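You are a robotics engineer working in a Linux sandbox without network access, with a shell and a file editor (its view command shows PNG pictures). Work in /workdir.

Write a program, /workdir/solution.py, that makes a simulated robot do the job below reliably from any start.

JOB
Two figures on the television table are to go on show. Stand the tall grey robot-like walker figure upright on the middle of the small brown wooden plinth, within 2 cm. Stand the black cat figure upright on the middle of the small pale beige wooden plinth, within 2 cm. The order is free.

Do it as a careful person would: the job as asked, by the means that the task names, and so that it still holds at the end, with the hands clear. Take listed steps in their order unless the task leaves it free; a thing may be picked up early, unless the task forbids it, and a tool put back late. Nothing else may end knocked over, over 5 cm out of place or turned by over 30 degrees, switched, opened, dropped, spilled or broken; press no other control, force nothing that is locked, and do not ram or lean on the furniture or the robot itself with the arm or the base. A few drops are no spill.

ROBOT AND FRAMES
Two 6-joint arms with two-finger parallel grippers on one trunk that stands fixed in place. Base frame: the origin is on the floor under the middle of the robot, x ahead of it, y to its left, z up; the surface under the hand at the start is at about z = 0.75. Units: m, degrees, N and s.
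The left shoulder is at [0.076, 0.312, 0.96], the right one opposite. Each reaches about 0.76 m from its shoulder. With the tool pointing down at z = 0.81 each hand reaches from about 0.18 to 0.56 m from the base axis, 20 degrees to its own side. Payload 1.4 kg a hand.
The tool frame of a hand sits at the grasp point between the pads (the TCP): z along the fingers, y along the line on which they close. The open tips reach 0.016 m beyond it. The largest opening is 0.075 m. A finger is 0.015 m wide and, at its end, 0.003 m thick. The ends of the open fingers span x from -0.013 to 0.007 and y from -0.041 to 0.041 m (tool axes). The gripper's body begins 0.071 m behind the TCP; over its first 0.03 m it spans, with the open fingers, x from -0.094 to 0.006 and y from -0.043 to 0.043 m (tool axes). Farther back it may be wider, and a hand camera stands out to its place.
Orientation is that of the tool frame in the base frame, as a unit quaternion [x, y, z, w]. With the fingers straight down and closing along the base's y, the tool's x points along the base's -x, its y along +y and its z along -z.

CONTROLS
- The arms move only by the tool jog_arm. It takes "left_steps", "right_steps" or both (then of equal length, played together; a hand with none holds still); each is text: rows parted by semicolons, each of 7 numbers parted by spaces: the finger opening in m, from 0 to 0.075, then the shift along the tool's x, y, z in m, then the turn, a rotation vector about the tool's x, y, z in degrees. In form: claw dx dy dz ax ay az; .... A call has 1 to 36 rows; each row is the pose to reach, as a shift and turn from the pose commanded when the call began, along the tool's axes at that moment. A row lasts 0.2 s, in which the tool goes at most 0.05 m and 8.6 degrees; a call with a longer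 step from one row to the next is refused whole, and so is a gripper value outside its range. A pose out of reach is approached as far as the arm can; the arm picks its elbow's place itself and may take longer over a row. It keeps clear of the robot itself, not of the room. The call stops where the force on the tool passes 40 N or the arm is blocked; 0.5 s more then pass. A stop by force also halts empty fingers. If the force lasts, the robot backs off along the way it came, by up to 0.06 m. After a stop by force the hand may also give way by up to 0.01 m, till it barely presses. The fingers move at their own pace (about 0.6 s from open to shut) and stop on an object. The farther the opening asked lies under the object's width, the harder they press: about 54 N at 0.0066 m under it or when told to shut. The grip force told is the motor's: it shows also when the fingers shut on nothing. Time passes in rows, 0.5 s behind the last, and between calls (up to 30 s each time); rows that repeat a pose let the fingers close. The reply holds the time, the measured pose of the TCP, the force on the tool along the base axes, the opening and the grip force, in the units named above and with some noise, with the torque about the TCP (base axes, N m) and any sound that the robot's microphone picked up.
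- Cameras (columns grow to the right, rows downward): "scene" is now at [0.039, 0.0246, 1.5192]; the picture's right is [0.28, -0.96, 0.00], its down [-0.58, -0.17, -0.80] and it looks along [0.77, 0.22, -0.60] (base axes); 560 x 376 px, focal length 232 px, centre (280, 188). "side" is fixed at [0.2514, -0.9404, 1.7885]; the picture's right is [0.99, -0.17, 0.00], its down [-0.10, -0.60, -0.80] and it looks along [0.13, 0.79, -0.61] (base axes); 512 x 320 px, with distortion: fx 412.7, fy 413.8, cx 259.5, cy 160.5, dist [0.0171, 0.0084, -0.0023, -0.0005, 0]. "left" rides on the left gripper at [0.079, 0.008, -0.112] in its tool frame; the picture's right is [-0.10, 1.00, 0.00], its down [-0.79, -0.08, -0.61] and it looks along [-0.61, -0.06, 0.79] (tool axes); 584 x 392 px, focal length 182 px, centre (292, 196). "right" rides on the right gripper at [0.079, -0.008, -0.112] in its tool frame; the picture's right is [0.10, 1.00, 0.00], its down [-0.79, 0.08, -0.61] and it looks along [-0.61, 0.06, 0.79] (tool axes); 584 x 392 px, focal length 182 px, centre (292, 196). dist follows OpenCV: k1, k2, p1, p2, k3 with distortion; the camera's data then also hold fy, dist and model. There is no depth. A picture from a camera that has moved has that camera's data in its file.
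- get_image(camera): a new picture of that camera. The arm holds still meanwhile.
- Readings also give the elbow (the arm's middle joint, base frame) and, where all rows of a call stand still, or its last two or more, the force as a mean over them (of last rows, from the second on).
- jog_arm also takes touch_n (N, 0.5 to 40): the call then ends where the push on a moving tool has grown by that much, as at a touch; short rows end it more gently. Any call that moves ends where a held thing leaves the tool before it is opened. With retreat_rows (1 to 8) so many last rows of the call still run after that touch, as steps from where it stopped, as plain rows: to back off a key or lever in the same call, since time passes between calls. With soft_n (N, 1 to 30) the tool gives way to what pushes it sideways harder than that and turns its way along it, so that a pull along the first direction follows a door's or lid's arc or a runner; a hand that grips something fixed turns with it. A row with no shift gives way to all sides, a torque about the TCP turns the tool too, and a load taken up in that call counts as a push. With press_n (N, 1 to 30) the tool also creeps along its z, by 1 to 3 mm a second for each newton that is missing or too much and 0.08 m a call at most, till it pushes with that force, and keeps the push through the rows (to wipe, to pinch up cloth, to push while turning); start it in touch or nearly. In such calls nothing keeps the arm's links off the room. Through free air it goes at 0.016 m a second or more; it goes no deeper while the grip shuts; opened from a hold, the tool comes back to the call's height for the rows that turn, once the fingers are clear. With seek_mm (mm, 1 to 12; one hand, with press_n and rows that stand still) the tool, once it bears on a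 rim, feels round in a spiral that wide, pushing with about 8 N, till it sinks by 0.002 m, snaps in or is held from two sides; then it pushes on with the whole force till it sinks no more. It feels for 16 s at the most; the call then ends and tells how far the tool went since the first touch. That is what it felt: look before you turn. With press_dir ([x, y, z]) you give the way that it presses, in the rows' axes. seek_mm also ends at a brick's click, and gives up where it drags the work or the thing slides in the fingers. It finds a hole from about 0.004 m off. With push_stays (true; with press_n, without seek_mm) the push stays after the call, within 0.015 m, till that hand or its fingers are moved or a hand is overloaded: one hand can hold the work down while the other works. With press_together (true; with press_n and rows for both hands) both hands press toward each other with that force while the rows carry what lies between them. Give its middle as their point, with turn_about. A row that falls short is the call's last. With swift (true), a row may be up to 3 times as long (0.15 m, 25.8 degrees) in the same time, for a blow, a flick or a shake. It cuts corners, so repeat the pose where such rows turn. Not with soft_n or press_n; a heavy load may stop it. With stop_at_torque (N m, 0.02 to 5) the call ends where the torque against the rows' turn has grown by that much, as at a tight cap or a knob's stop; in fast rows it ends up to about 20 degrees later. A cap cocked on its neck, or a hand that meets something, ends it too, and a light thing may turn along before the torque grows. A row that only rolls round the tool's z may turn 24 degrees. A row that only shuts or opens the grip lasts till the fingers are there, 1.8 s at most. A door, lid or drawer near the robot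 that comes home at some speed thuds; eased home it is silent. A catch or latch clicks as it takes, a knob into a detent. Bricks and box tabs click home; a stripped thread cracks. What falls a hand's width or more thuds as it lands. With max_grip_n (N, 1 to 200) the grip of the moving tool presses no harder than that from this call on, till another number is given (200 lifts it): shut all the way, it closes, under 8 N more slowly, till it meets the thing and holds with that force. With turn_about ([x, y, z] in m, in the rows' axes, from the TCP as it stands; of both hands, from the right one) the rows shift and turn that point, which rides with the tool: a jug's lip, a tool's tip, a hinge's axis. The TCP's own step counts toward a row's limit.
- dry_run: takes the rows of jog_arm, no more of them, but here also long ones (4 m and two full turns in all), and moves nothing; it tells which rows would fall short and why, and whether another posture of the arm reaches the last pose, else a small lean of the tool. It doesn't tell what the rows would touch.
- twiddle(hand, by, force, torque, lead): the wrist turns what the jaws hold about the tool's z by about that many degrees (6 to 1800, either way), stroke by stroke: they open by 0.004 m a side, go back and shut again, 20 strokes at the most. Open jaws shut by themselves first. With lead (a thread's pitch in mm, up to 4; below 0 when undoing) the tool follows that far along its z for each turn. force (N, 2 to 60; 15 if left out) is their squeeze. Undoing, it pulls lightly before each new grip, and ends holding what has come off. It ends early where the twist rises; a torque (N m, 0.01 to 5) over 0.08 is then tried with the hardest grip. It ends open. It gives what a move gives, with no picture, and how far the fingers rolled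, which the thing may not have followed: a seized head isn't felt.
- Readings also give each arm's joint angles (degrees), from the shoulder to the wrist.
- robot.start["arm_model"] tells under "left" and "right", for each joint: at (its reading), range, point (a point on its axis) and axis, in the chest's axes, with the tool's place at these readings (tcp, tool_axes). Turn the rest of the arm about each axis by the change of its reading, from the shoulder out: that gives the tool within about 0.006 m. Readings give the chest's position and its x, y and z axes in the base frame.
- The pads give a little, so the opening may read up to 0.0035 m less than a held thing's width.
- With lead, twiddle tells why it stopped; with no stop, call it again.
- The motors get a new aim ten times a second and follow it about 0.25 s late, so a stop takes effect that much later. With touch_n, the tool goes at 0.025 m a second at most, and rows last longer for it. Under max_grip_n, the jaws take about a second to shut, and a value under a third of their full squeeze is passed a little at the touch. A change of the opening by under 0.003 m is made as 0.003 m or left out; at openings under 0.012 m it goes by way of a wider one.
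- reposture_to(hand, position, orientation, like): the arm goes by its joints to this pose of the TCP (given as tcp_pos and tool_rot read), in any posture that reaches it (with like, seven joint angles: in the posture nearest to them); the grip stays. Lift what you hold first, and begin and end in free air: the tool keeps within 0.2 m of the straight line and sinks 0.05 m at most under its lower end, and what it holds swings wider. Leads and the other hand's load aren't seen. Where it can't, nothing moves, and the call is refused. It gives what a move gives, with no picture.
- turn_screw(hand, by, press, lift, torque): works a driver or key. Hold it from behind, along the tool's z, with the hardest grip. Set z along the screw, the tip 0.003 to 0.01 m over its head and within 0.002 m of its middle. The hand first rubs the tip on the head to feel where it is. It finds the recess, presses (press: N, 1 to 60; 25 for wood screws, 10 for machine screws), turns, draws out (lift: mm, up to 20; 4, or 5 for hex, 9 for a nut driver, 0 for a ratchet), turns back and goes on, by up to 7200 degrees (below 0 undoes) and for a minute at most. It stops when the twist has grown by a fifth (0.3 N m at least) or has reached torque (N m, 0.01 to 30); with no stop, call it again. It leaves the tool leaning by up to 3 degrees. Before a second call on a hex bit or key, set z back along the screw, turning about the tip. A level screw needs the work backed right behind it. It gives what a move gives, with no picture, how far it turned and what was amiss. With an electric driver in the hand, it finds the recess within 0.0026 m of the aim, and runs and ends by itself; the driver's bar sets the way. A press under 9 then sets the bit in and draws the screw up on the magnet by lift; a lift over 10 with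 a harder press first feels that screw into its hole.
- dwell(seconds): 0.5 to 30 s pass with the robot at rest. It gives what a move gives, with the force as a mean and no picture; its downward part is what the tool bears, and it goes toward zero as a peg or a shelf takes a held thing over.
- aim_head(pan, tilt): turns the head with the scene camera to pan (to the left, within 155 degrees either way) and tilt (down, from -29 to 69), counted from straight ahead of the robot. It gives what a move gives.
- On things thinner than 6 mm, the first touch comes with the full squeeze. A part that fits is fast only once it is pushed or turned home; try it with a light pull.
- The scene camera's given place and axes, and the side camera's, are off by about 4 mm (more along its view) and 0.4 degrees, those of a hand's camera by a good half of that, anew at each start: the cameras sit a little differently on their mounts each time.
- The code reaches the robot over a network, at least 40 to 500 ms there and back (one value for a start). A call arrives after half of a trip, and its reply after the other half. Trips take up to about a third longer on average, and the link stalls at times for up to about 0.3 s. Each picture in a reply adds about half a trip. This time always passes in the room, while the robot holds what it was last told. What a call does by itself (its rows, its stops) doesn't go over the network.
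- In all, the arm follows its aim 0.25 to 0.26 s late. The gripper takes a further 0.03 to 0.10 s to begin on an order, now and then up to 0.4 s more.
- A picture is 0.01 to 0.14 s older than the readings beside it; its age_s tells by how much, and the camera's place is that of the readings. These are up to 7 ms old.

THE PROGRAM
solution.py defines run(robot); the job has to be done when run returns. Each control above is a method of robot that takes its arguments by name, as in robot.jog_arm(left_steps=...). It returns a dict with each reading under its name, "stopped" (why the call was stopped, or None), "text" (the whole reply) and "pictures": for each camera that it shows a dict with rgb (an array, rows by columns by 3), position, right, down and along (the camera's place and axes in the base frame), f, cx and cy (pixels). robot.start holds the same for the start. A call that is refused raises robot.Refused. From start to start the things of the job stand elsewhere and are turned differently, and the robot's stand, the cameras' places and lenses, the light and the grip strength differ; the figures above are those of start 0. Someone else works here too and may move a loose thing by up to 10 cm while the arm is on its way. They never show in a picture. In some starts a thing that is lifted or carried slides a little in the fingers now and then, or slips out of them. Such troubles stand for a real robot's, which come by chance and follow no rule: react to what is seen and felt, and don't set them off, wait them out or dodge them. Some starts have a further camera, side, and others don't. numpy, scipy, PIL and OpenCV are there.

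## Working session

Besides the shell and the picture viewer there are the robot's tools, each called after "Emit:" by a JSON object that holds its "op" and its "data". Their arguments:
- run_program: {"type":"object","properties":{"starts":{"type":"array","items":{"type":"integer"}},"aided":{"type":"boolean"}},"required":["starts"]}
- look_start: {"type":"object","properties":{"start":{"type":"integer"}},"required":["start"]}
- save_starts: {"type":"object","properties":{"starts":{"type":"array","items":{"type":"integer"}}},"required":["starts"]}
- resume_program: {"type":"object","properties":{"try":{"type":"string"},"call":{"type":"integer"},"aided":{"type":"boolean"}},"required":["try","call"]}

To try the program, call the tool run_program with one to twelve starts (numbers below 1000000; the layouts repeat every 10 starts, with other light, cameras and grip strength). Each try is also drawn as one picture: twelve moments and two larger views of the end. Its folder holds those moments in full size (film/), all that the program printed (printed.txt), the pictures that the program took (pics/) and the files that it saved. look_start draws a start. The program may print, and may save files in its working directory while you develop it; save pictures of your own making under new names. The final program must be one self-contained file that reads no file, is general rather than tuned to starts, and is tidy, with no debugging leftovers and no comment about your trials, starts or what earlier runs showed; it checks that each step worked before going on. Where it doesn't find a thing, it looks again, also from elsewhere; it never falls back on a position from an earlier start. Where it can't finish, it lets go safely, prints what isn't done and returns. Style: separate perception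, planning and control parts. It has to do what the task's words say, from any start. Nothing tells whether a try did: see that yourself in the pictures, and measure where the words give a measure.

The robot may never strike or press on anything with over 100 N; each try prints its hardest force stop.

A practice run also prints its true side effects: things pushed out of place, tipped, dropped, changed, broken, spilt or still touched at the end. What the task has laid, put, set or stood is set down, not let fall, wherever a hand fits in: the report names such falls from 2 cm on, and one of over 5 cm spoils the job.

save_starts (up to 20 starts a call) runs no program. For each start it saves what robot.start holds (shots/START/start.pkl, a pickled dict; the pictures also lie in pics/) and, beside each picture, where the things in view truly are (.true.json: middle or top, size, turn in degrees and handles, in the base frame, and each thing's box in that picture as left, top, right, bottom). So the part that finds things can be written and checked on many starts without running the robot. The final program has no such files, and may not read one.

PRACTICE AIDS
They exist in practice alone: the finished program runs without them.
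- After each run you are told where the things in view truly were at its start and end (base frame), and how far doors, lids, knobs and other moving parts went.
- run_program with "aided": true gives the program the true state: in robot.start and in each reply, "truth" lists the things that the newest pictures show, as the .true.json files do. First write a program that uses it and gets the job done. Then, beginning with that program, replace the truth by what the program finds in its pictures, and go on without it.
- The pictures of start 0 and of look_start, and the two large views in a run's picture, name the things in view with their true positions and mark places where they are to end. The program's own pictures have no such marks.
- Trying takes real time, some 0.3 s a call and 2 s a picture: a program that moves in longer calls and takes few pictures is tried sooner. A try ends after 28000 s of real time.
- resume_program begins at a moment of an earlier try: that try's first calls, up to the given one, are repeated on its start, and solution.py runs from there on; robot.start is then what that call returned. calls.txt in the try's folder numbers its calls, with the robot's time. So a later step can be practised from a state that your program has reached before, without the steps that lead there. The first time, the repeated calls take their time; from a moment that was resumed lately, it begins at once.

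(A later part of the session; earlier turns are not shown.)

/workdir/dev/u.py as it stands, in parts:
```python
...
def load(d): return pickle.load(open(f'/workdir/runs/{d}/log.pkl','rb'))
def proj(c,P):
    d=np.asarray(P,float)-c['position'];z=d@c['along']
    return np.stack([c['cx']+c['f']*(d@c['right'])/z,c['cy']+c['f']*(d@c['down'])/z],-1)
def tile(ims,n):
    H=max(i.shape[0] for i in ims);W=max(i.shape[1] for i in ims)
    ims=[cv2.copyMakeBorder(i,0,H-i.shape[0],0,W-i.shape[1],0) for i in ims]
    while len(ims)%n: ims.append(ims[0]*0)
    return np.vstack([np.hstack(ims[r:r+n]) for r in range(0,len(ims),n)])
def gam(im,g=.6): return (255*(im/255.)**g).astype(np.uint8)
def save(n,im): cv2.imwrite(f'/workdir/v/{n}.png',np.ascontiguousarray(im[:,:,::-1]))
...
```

```bash
cd /workdir
cat > dev/shapes.py <<'E'
import numpy as np,cv2
from scipy.spatial.transform import Rotation as Ro
def _sph(n=260):
    k=np.arange(n)+.5;z=1-2*k/n;a=k*np.pi*(3-5**.5);r=np.sqrt(1-z*z)
    return np.c_[r*np.cos(a),r*np.sin(a),z]
SPH=_sph()
def blob(c,s,p=2):
    return (np.array(c)+SPH/np.linalg.norm(SPH,p,axis=1,keepdims=True)*s)/1000
def rod(a,b,ra,rb): return np.vstack([blob(a,[ra]*3)[::3],blob(b,[rb]*3)[::3]])
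def disc(r,h):
    a=np.linspace(0,2*np.pi,48,endpoint=False)
    return np.vstack([np.c_[r*np.cos(a),r*np.sin(a),np.full(48,z)] for z in(0,h)])/1000
# name: kind, material, mirrored, params
CAT=dict(
 disc=('disc','wood',0,[37,6]),
 body=('blob','black',0,[-6,0,40,26,25,36,2]),
 chest=('blob','black',0,[6,0,80,19,20,32,2]),
 head=('blob','black',0,[10,0,120,20,23,20,2]),
 ear=('rod','black',1,[7,13,133,7,15,153,7,1]),
 eye=('blob','lime',1,[27,10,124,3,5,6,2]),
 muzzle=('blob','black',1,[28,4,111,5,6,5,2]),
 leg=('blob','black',1,[19,11,38,7.5,7.5,32,2]),
 paw=('blob','black',1,[23,11,11,10,8.5,6,2]),
 haunch=('blob','black',1,[-2,20,21,18,9,16,2]),
 tail1=('rod','black',0,[-30,5,14,-30,26,24,4.5,4.5]),
 tail2=('rod','black',0,[-30,26,24,-22,36,55,4.5,4.5]),
 tail3=('rod','black',0,[-22,36,55,-18,37,76,4.5,4.5]))
WALKER=dict(
 disc=('disc','dark',0,[40,6]),
 foot=('blob','taupe',1,[8,17,11,18,10,6,2]),
 hips=('blob','grey',0,[0,0,55,22,34,42,3]),
 torso=('blob','grey',0,[0,0,123,18,28,30,4]),
 arm=('blob','grey',1,[0,37,122,7,7,30,2]),
 fore=('blob','grey',1,[0,38,68,8,8,26,2]),
 head=('blob','taupe',0,[0,0,171,16,16,17,3]),
 visor=('blob','yellow',0,[15,0,174,5,13,4,3]))
def build(M):
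    out=[]
    for n,(k,m,mir,v) in M.items():
        P={'disc':lambda:disc(*v),'blob':lambda:blob(v[:3],v[3:6],v[6]),'rod':lambda:rod(v[:3],v[3:6],*v[6:])}[k]()
        out.append((m,P,n))
        if mir: out.append((m,P*[1,-1,1],n))
    return out
def truth_pose(t):
    a=np.radians(t['yaw']-90);R=Ro.from_euler('z',a).as_matrix()
    off=[0,-.0025,0] if 'cat' in t['name'] else [0,0,0]
    return np.array(t['centre'])+R@off-[0,0,t['size'][2]/2],R
def outline(c,parts,p,R,step=2.):
    """visible contour samples: 3d pts (model frame), 2d normals, part idx, outside part idx"""
    A=np.array([c['right'],c['down'],c['along']])
    hulls=[]
    for i,(m,P,n) in enumerate(parts):
        Q=(P@R.T+p-c['position'])@A.T;uv=Q[:,:2]/np.maximum(Q[:,2:],.01)*c['f']+[c['cx']-.5,c['cy']-.5]
        h=cv2.convexHull(uv.astype(np.float32),returnPoints=False)[:,0]
        d=np.linalg.norm(Q.mean(0))+(1 if n=='disc' else 0)
        hulls.append((d,i,uv[h],P[h]))
    H,W=c['rgb'].shape[:2];lab=np.full((H*2,W*2),255,np.uint8)
    for d,i,uv,P in sorted(hulls,key=lambda h:-h[0]): cv2.fillConvexPoly(lab,np.round((uv*2+.5)*16).astype(np.int32),i,shift=4)
    out=[]
    for d,i,uv,P in hulls:
        e=np.roll(uv,-1,0)-uv;L=np.linalg.norm(e,axis=1);cum=np.r_[0,np.cumsum(L)]
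        s=np.arange(0,cum[-1],step);k=np.searchsorted(cum,s,'right')-1;t=((s-cum[k])/L[k])[:,None]
        u=uv[k]+e[k]*t;X=P[k]+(np.roll(P,-1,0)-P)[k]*t;n=np.c_[e[k,1],-e[k,0]]/L[k,None]
        ok=(u>3).all(1)&(u<[W-4,H-4]).all(1);u,X,n=u[ok],X[ok],n[ok]
        g=lambda w:lab[np.round(w[:,1]*2+.5).astype(int),np.round(w[:,0]*2+.5).astype(int)]
        ok=g(u-n*.7)==i
        out.append(np.c_[X,n,u,np.full(len(u),i),g(u+n*1.)][ok])
    return np.vstack(out),lab
E
cat > dev/t.py <<'E'
from u import *
from shapes import *
import json
S={}
for d in sorted(glob.glob('/workdir/shots/*')):
    c=pickle.load(open(d+'/start.pkl','rb'))['pictures']['scene'];T=json.load(open(d+'/pics/000_scene.true.json'))['things']
    im=c['rgb'].astype(float)
    def samp(P,r=1):
        u=np.round(proj(c,P)-.5).astype(int);return np.median(im[u[1]-r:u[1]+r+1,u[0]-r:u[0]+r+1].reshape(-1,3),0)
    row={}
    pl=sorted([t for t in T if t['name']=='plinth'],key=lambda t:t['centre'][1])
    row['beige']=samp(np.add(pl[0]['centre'],[0,0,.011]),4);row['brown']=samp(np.add(pl[1]['centre'],[0,0,.011]),4)
    for t in T:
        if t['name']=='cat figure':
            p,R=truth_pose(t);row['cat']=samp(p+[0,0,.065],4);row['disc']=samp(p+[-.033,0,.004],1)
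        if t['name']=='walker figure' and t['size'][2]<.2:
            p,R=truth_pose(t);row['grey']=samp(p+[0,0,.125],3);row['taupe']=samp(p+[0,0,.184],1)
    b=np.array(pl[1]['centre']);row['table']=samp(b+[.08,-.03,-.011],8);row['table2']=samp(b+[-.04,-.09,-.011],6)
    row['spk']=samp(b+[.355,-.325,.193],5)
    for k,v in row.items():S.setdefault(k,[]).append(v)
S={k:np.array(v) for k,v in S.items()}
np.set_printoptions(precision=2)
pc=lambda v:np.percentile(v,[0,5,50,95,100])
ch=lambda v:(np.log((v[:,0]+8)/(v[:,1]+8)),np.log((v[:,1]+8)/(v[:,2]+8)))
g=ch(S['grey'])
for k,v in S.items():
    a,b=ch(v);print(f'{k:7s}',pc(v[:,1]).astype(int),'rg',pc(a),'gb',pc(b),' rel rg',pc(a-g[0])[[0,2,4]],'gb',pc(b-g[1])[[0,2,4]],'lum',pc(v[:,1]/S['grey'][:,1])[[0,2,4]])
E
python3 dev/t.py
```

```text
beige   [176 185 227 254 255] rg [-0.05  0.    0.09  0.2   0.24] gb [0.08 0.22 0.34 0.44 0.47]  rel rg [-0.08  0.05  0.18] gb [0.03 0.3  0.41] lum [0.99 1.22 1.52]
brown   [ 61  64  77 102 125] rg [0.38 0.43 0.55 0.61 0.65] gb [0.27 0.31 0.46 0.53 0.57]  rel rg [0.37 0.52 0.57] gb [0.24 0.43 0.49] lum [0.31 0.43 0.57]
grey    [140 161 183 219 237] rg [-0.16 -0.01  0.04  0.08  0.11] gb [-0.07 -0.    0.04  0.08  0.1 ]  rel rg [0. 0. 0.] gb [0. 0. 0.] lum [1. 1. 1.]
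taupe   [ 63  82 110 140 163] rg [-0.07  0.05  0.12  0.16  0.18] gb [0.02 0.06 0.12 0.17 0.21]  rel rg [0.02 0.08 0.11] gb [0.02 0.07 0.13] lum [0.34 0.58 0.86]
cat     [35 40 48 58 75] rg [-0.11  0.02  0.08  0.14  0.17] gb [-0.07  0.    0.07  0.13  0.13]  rel rg [0.   0.04 0.14] gb [-0.02  0.03  0.08] lum [0.22 0.27 0.32]
disc    [  8  23  71 109 118] rg [0.08 0.26 0.4  0.62 0.94] gb [0.13 0.2  0.36 0.69 0.76]  rel rg [0.16 0.36 0.9 ] gb [0.13 0.32 0.75] lum [0.04 0.38 0.66]
table   [11 13 20 27 32] rg [0.54 0.71 0.82 0.97 1.02] gb [0.59 0.69 0.83 0.98 1.1 ]  rel rg [0.67 0.8  0.91] gb [0.56 0.79 1.04] lum [0.07 0.11 0.15]
table2  [ 9 11 19 33 39] rg [0.11 0.23 0.34 0.44 0.5 ] gb [0.12 0.16 0.23 0.32 0.36]  rel rg [0.19 0.3  0.46] gb [0.12 0.19 0.31] lum [0.06 0.1  0.18]
spk     [25 28 33 42 45] rg [-0.13  0.03  0.09  0.14  0.17] gb [-0.05  0.02  0.08  0.13  0.16]  rel rg [0.02 0.05 0.1 ] gb [0.01 0.04 0.07] lum [0.17 0.18 0.21]
```

```bash
cd /workdir; cat > dev/fit0.py <<'E'
from u import *
from shapes import *
from scipy.optimize import minimize
import copy
def maps(c,sig):
    L=np.log(c['rgb'].astype(np.float32)+12);L=cv2.GaussianBlur(L,(0,0),.7)
    gx=cv2.Sobel(L,-1,1,0)/8;gy=cv2.Sobel(L,-1,0,1)/8
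    xx,xy,yy=(gx*gx).mean(2),(gx*gy).mean(2),(gy*gy).mean(2)
    tr=xx+yy;m=np.sqrt(tr);w=np.log1p(m/.03)/(tr+1e-6)
    M=np.dstack([(xx-yy)*w,2*xy*w]);out=[]
    for k in range(12):
        a=2*np.pi*k/12;e=np.maximum(0,M[...,0]*np.cos(a)+M[...,1]*np.sin(a))
        out.append(cv2.GaussianBlur(e,(0,0),sig) if sig else e)
    return np.array(out,np.float32)
def look(M,k,uv):
    H,W=M.shape[1:];x=np.clip(uv[...,0],0,W-1.01);y=np.clip(uv[...,1],0,H-1.01)+k*H
    return cv2.remap(M.reshape(-1,W),np.atleast_2d(x).astype(np.float32),np.atleast_2d(y).astype(np.float32),cv2.INTER_LINEAR)
def kof(O): return np.round(np.arctan2(O[:,4],O[:,3])/np.pi*12).astype(int)%12
def fitpose(c,parts,p,R,piv,sig0,levels=(4,2,1,0),Ms=None,seed=0):
    rng=np.random.default_rng(seed);mu=np.zeros(6);S=np.diag(sig0**2)
    def pose(th):
        Q=Ro.from_rotvec(th[...,3:]).as_matrix();return piv+Q@(p-piv)+th[...,:3],Q@R
    for lv in levels:
        M=Ms[lv] if Ms else maps(c,lv)
        O,_=outline(c,parts,*pose(mu),2.5);k=kof(O);w=np.where(O[:,8]==255,1,.5)
        for it in range(5):
            th=rng.multivariate_normal(mu,S,1200);pp,RR=pose(th)
            uv=proj(c,np.einsum('nij,kj->nki',RR,O[:,:3])+pp[:,None])-.5
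            s=look(M,k,uv)@w/w.sum()-.004*((th/sig0)**2).sum(1)
            e=th[np.argsort(-s)[:60]];mu=e.mean(0);S=np.cov(e.T)*1.3+.1*S
        S=S*2+np.diag(sig0**2)*.002
    return pose(mu),mu,s.max()
def draw(c,parts,p,R,K=3,size=None):
    O,_=outline(c,parts,p,R,1.5);im=cv2.resize(gam(c['rgb']),None,fx=K,fy=K,interpolation=cv2.INTER_CUBIC)
    for u in ((O[:,5:7]+.5)*K).astype(int): im[u[1],u[0]]=im[u[1]+1,u[0]]=(0,255,0)
    lo=np.maximum(((O[:,5:7].min(0)-8)*K).astype(int),0);hi=((O[:,5:7].max(0)+8)*K).astype(int)
    im=im[lo[1]:hi[1],lo[0]:hi[0]]
    return np.ascontiguousarray(im[::-1,::-1] if c['down'][2]>0 else im)
def views(name,runs,ok=lambda tag:True):
    V=[]
    for d in runs:
        for tag,r,st in load(d):
            if tag.startswith(('img left','img right')) and ok(tag):
                h=tag.split()[1];c=r['pictures'][h]
                t=[t for t in r['truth'] if t['name']==name and t['size'][2]<.2]
                if t and t[0]['tilt']==0: V.append((d+tag,c,truth_pose(t[0]),np.array(st[h+'_tcp_pos'])))
    return V
if __name__=='__main__':
    sig=np.r_[[.006]*3,[.06]*3];ims=[]
    V=views('cat figure',['004_start3','004_start6','003_start4'[:0] or '008_start4'],lambda t:t.endswith(('fig','cat figure far','cat figure near','cat figure back')))
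    for n,c,(p,R),tcp in V:
        P=build(CAT);(p1,R1),mu,s=fitpose(c,P,p,R,tcp,sig);print(n,mu[:3]*1000,np.degrees(mu[3:]),s);ims.append(draw(c,P,p1,R1))
    V=views('walker figure',['004_start3','004_start6','008_start4'],lambda t:t.endswith(('right fig','walker figure far','walker figure view','cat figure back','walker figure back')))
    for n,c,(p,R),tcp in V:
        P=build(WALKER);(p1,R1),mu,s=fitpose(c,P,p,R,tcp,sig);print(n,mu[:3]*1000,np.degrees(mu[3:]),s);ims.append(draw(c,P,p1,R1)[:520,:300])
    save('z',tile([i[:520,:250] for i in ims],7))
E
time python3 dev/fit0.py
```

```text
004_start3img left fig [ -3.5551 -10.1198   9.7411] [-0.8809 -2.9494  3.3767] 1.171930008655248
004_start3img right fig [4.1299 0.2899 3.0757] [1.1307 0.4134 0.3906] 1.0747768886188158
004_start6img left fig [-4.2139  4.2686 -0.3219] [-2.6894 -2.2766 -2.7487] 1.1477255240869422
004_start6img right fig [ -6.3051   0.0509 -15.2352] [-3.0878  3.9548 -7.938 ] 1.3386766005018178
008_start4img right cat figure far [ 5.6946  0.342  -1.5259] [ 0.0867  2.1895 -0.9414] 1.1223440915086915
008_start4img right cat figure near [ 9.4618 -2.0698 -2.8079] [ 0.6603  2.5133 -0.4504] 1.0739684475979037
008_start4img right cat figure back [ 5.8174  0.0055 -1.2607] [ 0.3661  1.4597 -1.3907] 0.9272731241489333
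004_start3img right fig [ 4.9145  0.4138 -8.08  ] [ 2.4012 -2.425  -0.0094] 1.020113896695998
004_start6img right fig [ 4.7036 -3.9409  3.0911] [-3.9032 -7.5882  1.1457] 0.917845103031036
008_start4img right cat figure back [13.3966  1.0025  1.0062] [1.1527 1.7249 0.1818] 1.2515601925871191
008_start4img left walker figure far [-3.6797 -6.9272  9.677 ] [-3.4333  3.1209  1.6515] 1.4761849782967984
008_start4img left walker figure back [-3.1094 -8.749   7.8464] [-2.5689  4.0812  2.8342] 1.544431252281729
008_start4img left walker figure view [ 9.877  -3.249   3.2735] [-3.2483  2.6496 -2.2437] 1.4756509608632868
008_start4img left walker figure view [-7.3248  0.8275 11.1318] [0.6282 2.4216 1.8898] 1.4487850555744042
real	0m8.830s
user	0m12.936s
sys	0m0.299s
```

View /workdir/v/z.png

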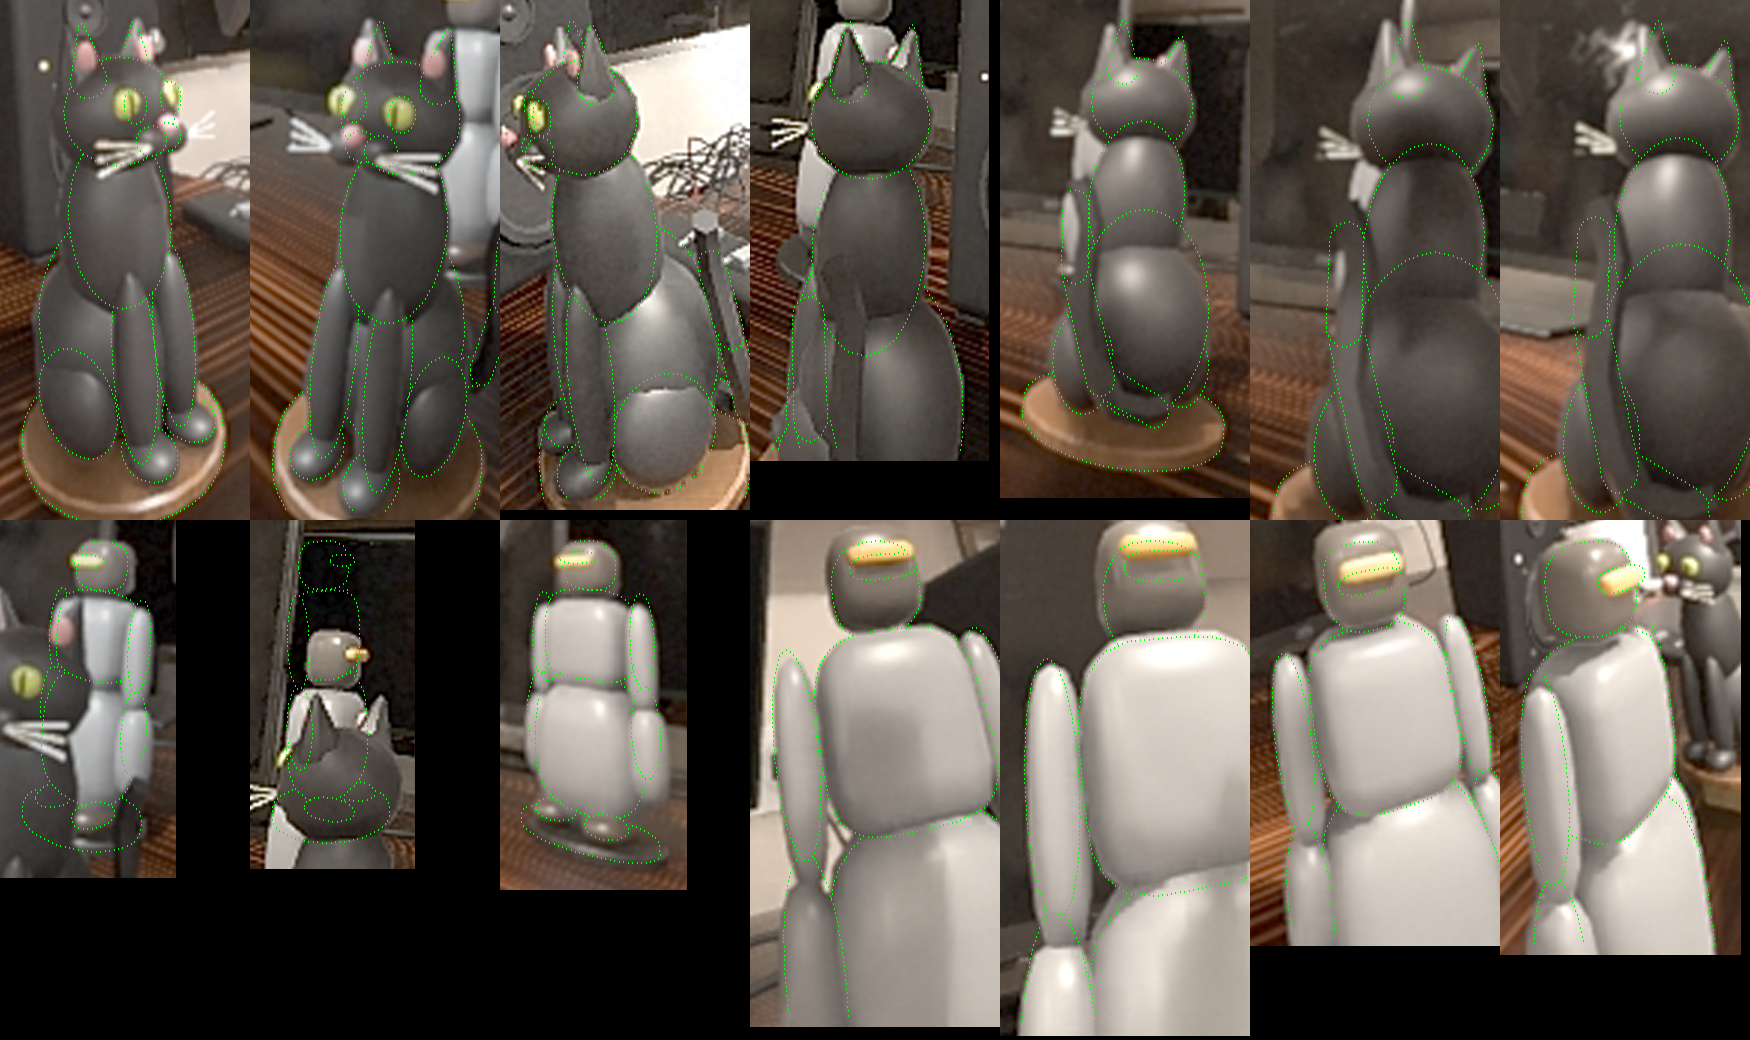

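```bash
cd /workdir; cat > dev/fit1.py <<'E'
from fit0 import *
import shapes,json
from scipy.spatial import ConvexHull
def vis(O,parts):
    keep=np.ones(len(O),bool)
    for i,(m,P,n) in enumerate(parts):
        c=(O[:,7]!=i)&(O[:,:3]>P.min(0)).all(1)&(O[:,:3]<P.max(0)).all(1)
        if c.any():
            E=ConvexHull(P).equations;keep[np.flatnonzero(c)[(O[c,:3]@E[:,:3].T+E[:,3]).max(1)<-.001]]=False
    return O[keep]
sig=np.r_[[.008]*3,[.07]*3]
which=sys.argv[1]
if which=='cat':
    M=CAT;V=views('cat figure',['004_start3','004_start6','008_start4'],lambda t:t.endswith(('fig','cat figure far','cat figure near','cat figure back','cat figure at')))
    fixed={('disc',0),('body',1),('chest',1),('head',1),('ear',5),('ear',7)}
else:
    M=WALKER;V=views('walker figure',['004_start3','008_start4'],lambda t:t.endswith(('left fig','walker figure far','walker figure view','cat figure back','cat figure hover','walker figure back','walker figure near')))
    fixed={('disc',0),('hips',1),('torso',1),('head',1),('visor',1),('head',2),('head',5)}
    M['visor'][3][:]=[17,0,174,5,13,3.5,3];M['head'][3][:]=[0,0,170.5,17,17,17.5,3]
MS=[{l:maps(v[1],l) for l in(4,2,1,0)} for v in V]
M0=copy.deepcopy(M)
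for rnd,(lv,st) in enumerate([(1,1.5),(1,1),(0,.7),(0,.5)]):
    P=build(M);poses=[fitpose(c,P,p,R,tcp,sig,Ms=ms) for (n,c,(p,R),tcp),ms in zip(V,MS)]
    print(rnd,[round(p[2],2) for p in poses])
    def sc(name):
        P=build(M);idx=[i for i,p in enumerate(P) if p[2]==name];t=n=0
        for v,ms,po in zip(V,MS,poses):
            O,_=outline(v[1],P,*po[0],1.5);O=O[np.isin(O[:,7],idx)]
            if len(O): O=vis(O,P)
            if len(O): t+=look(ms[lv],kof(O),O[:,5:7]).sum();n+=len(O)
        return t/(n+10)-.002*np.sum(np.subtract(M[name][3],M0[name][3])**2)
    for name,(k,m,mir,v) in M.items():
        b=sc(name)
        for j in range(len(v)):
            if (name,j) in fixed or (k=='blob' and j==6 and v[6]==2):continue
            for s in(1,-1):
                d=s*st*(.3 if k=='blob' and j==6 else 1);good=False
                while True:
                    v[j]+=d;x=sc(name)
                    if x>b+1e-3:b=x;good=True
                    else:v[j]-=d;break
                if good:break
for n,v in M.items():print(n,np.round(v[3],1).tolist())
pickle.dump(M,open(f'/workdir/dev/{which}.pkl','wb'))
P=build(M);save(which,tile([draw(v[1],P,*po[0])[:480,:220] for v,po in zip(V,poses)],8))
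E
export OMP_NUM_THREADS=1 OPENBLAS_NUM_THREADS=1; (python3 dev/fit1.py cat > /tmp/c.txt 2>&1 & python3 dev/fit1.py walker > /tmp/w.txt 2>&1; wait); cat /tmp/c.txt /tmp/w.txt | sed 's/np.float64//g'; python3 -c "
import cv2,sys;sys.path.insert(0,'dev')
from u import *
cv2.imwrite('v/z.png',tile([cv2.imread('v/cat.png'),cv2.imread('v/walker.png')],1))"
```

```text
0 [(1.19), (1.08), (1.15), (1.36), (1.14), (1.08), (0.85), (0.93)]
1 [(1.23), (1.14), (1.25), (1.32), (1.29), (1.2), (0.95), (1.06)]
2 [(1.34), (1.23), (1.34), (1.33), (1.34), (1.28), (1.02), (1.11)]
3 [(1.35), (1.23), (1.37), (1.38), (1.35), (1.31), (1.04), (1.12)]
disc [37.0, 5.5]
body [-6.0, 0.0, 36.7, 26.0, 25.0, 35.2, 2.0]
chest [5.0, 0.0, 78.8, 20.2, 20.0, 32.3, 2.0]
head [11.0, 0.0, 119.0, 22.5, 25.5, 21.0, 2.0]
ear [6.8, 13.0, 130.3, 7.7, 16.7, 153.0, 7.0, 1.0]
eye [29.5, 12.0, 125.0, 2.3, 6.0, 5.0, 2.0]
muzzle [31.2, 5.5, 109.1, 5.0, 8.0, 5.0, 2.0]
leg [20.0, 10.0, 37.5, 8.0, 8.5, 31.3, 2.0]
paw [26.4, 10.5, 11.5, 10.0, 6.3, 7.5, 2.0]
haunch [1.0, 20.0, 22.0, 20.5, 9.5, 16.0, 2.0]
tail1 [-26.0, 1.2, 14.0, -32.0, 27.0, 24.0, 4.5, 4.5]
tail2 [-28.2, 26.7, 24.7, -21.0, 35.0, 54.8, 4.5, 4.5]
tail3 [-21.3, 34.0, 54.5, -17.7, 34.8, 76.0, 4.0, 3.0]
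0 [(1.3), (1.31), (1.26), (1.52), (1.57), (1.6), (1.54), (1.58)]
1 [(1.33), (1.33), (1.32), (1.64), (1.67), (1.64), (1.6), (1.59)]
2 [(1.36), (1.34), (1.35), (1.66), (1.66), (1.64), (1.6), (1.58)]
3 [(1.38), (1.37), (1.36), (1.71), (1.69), (1.68), (1.61), (1.63)]
disc [40.0, 3.2]
foot [11.2, 17.0, 12.0, 17.0, 10.0, 6.0, 2.0]
hips [0.0, 0.0, 55.7, 21.5, 34.0, 42.7, 3.0]
torso [0.0, 0.0, 124.0, 18.0, 27.3, 30.7, 4.0]
arm [-0.5, 37.0, 120.0, 9.0, 7.0, 31.0, 2.0]
fore [0.7, 38.5, 64.0, 7.3, 8.0, 24.0, 2.0]
head [-0.8, 0.0, 170.5, 17.8, 18.0, 17.5, 3.0]
visor [16.2, 0.0, 176.2, 5.0, 10.5, -0.2, 4.6]
```

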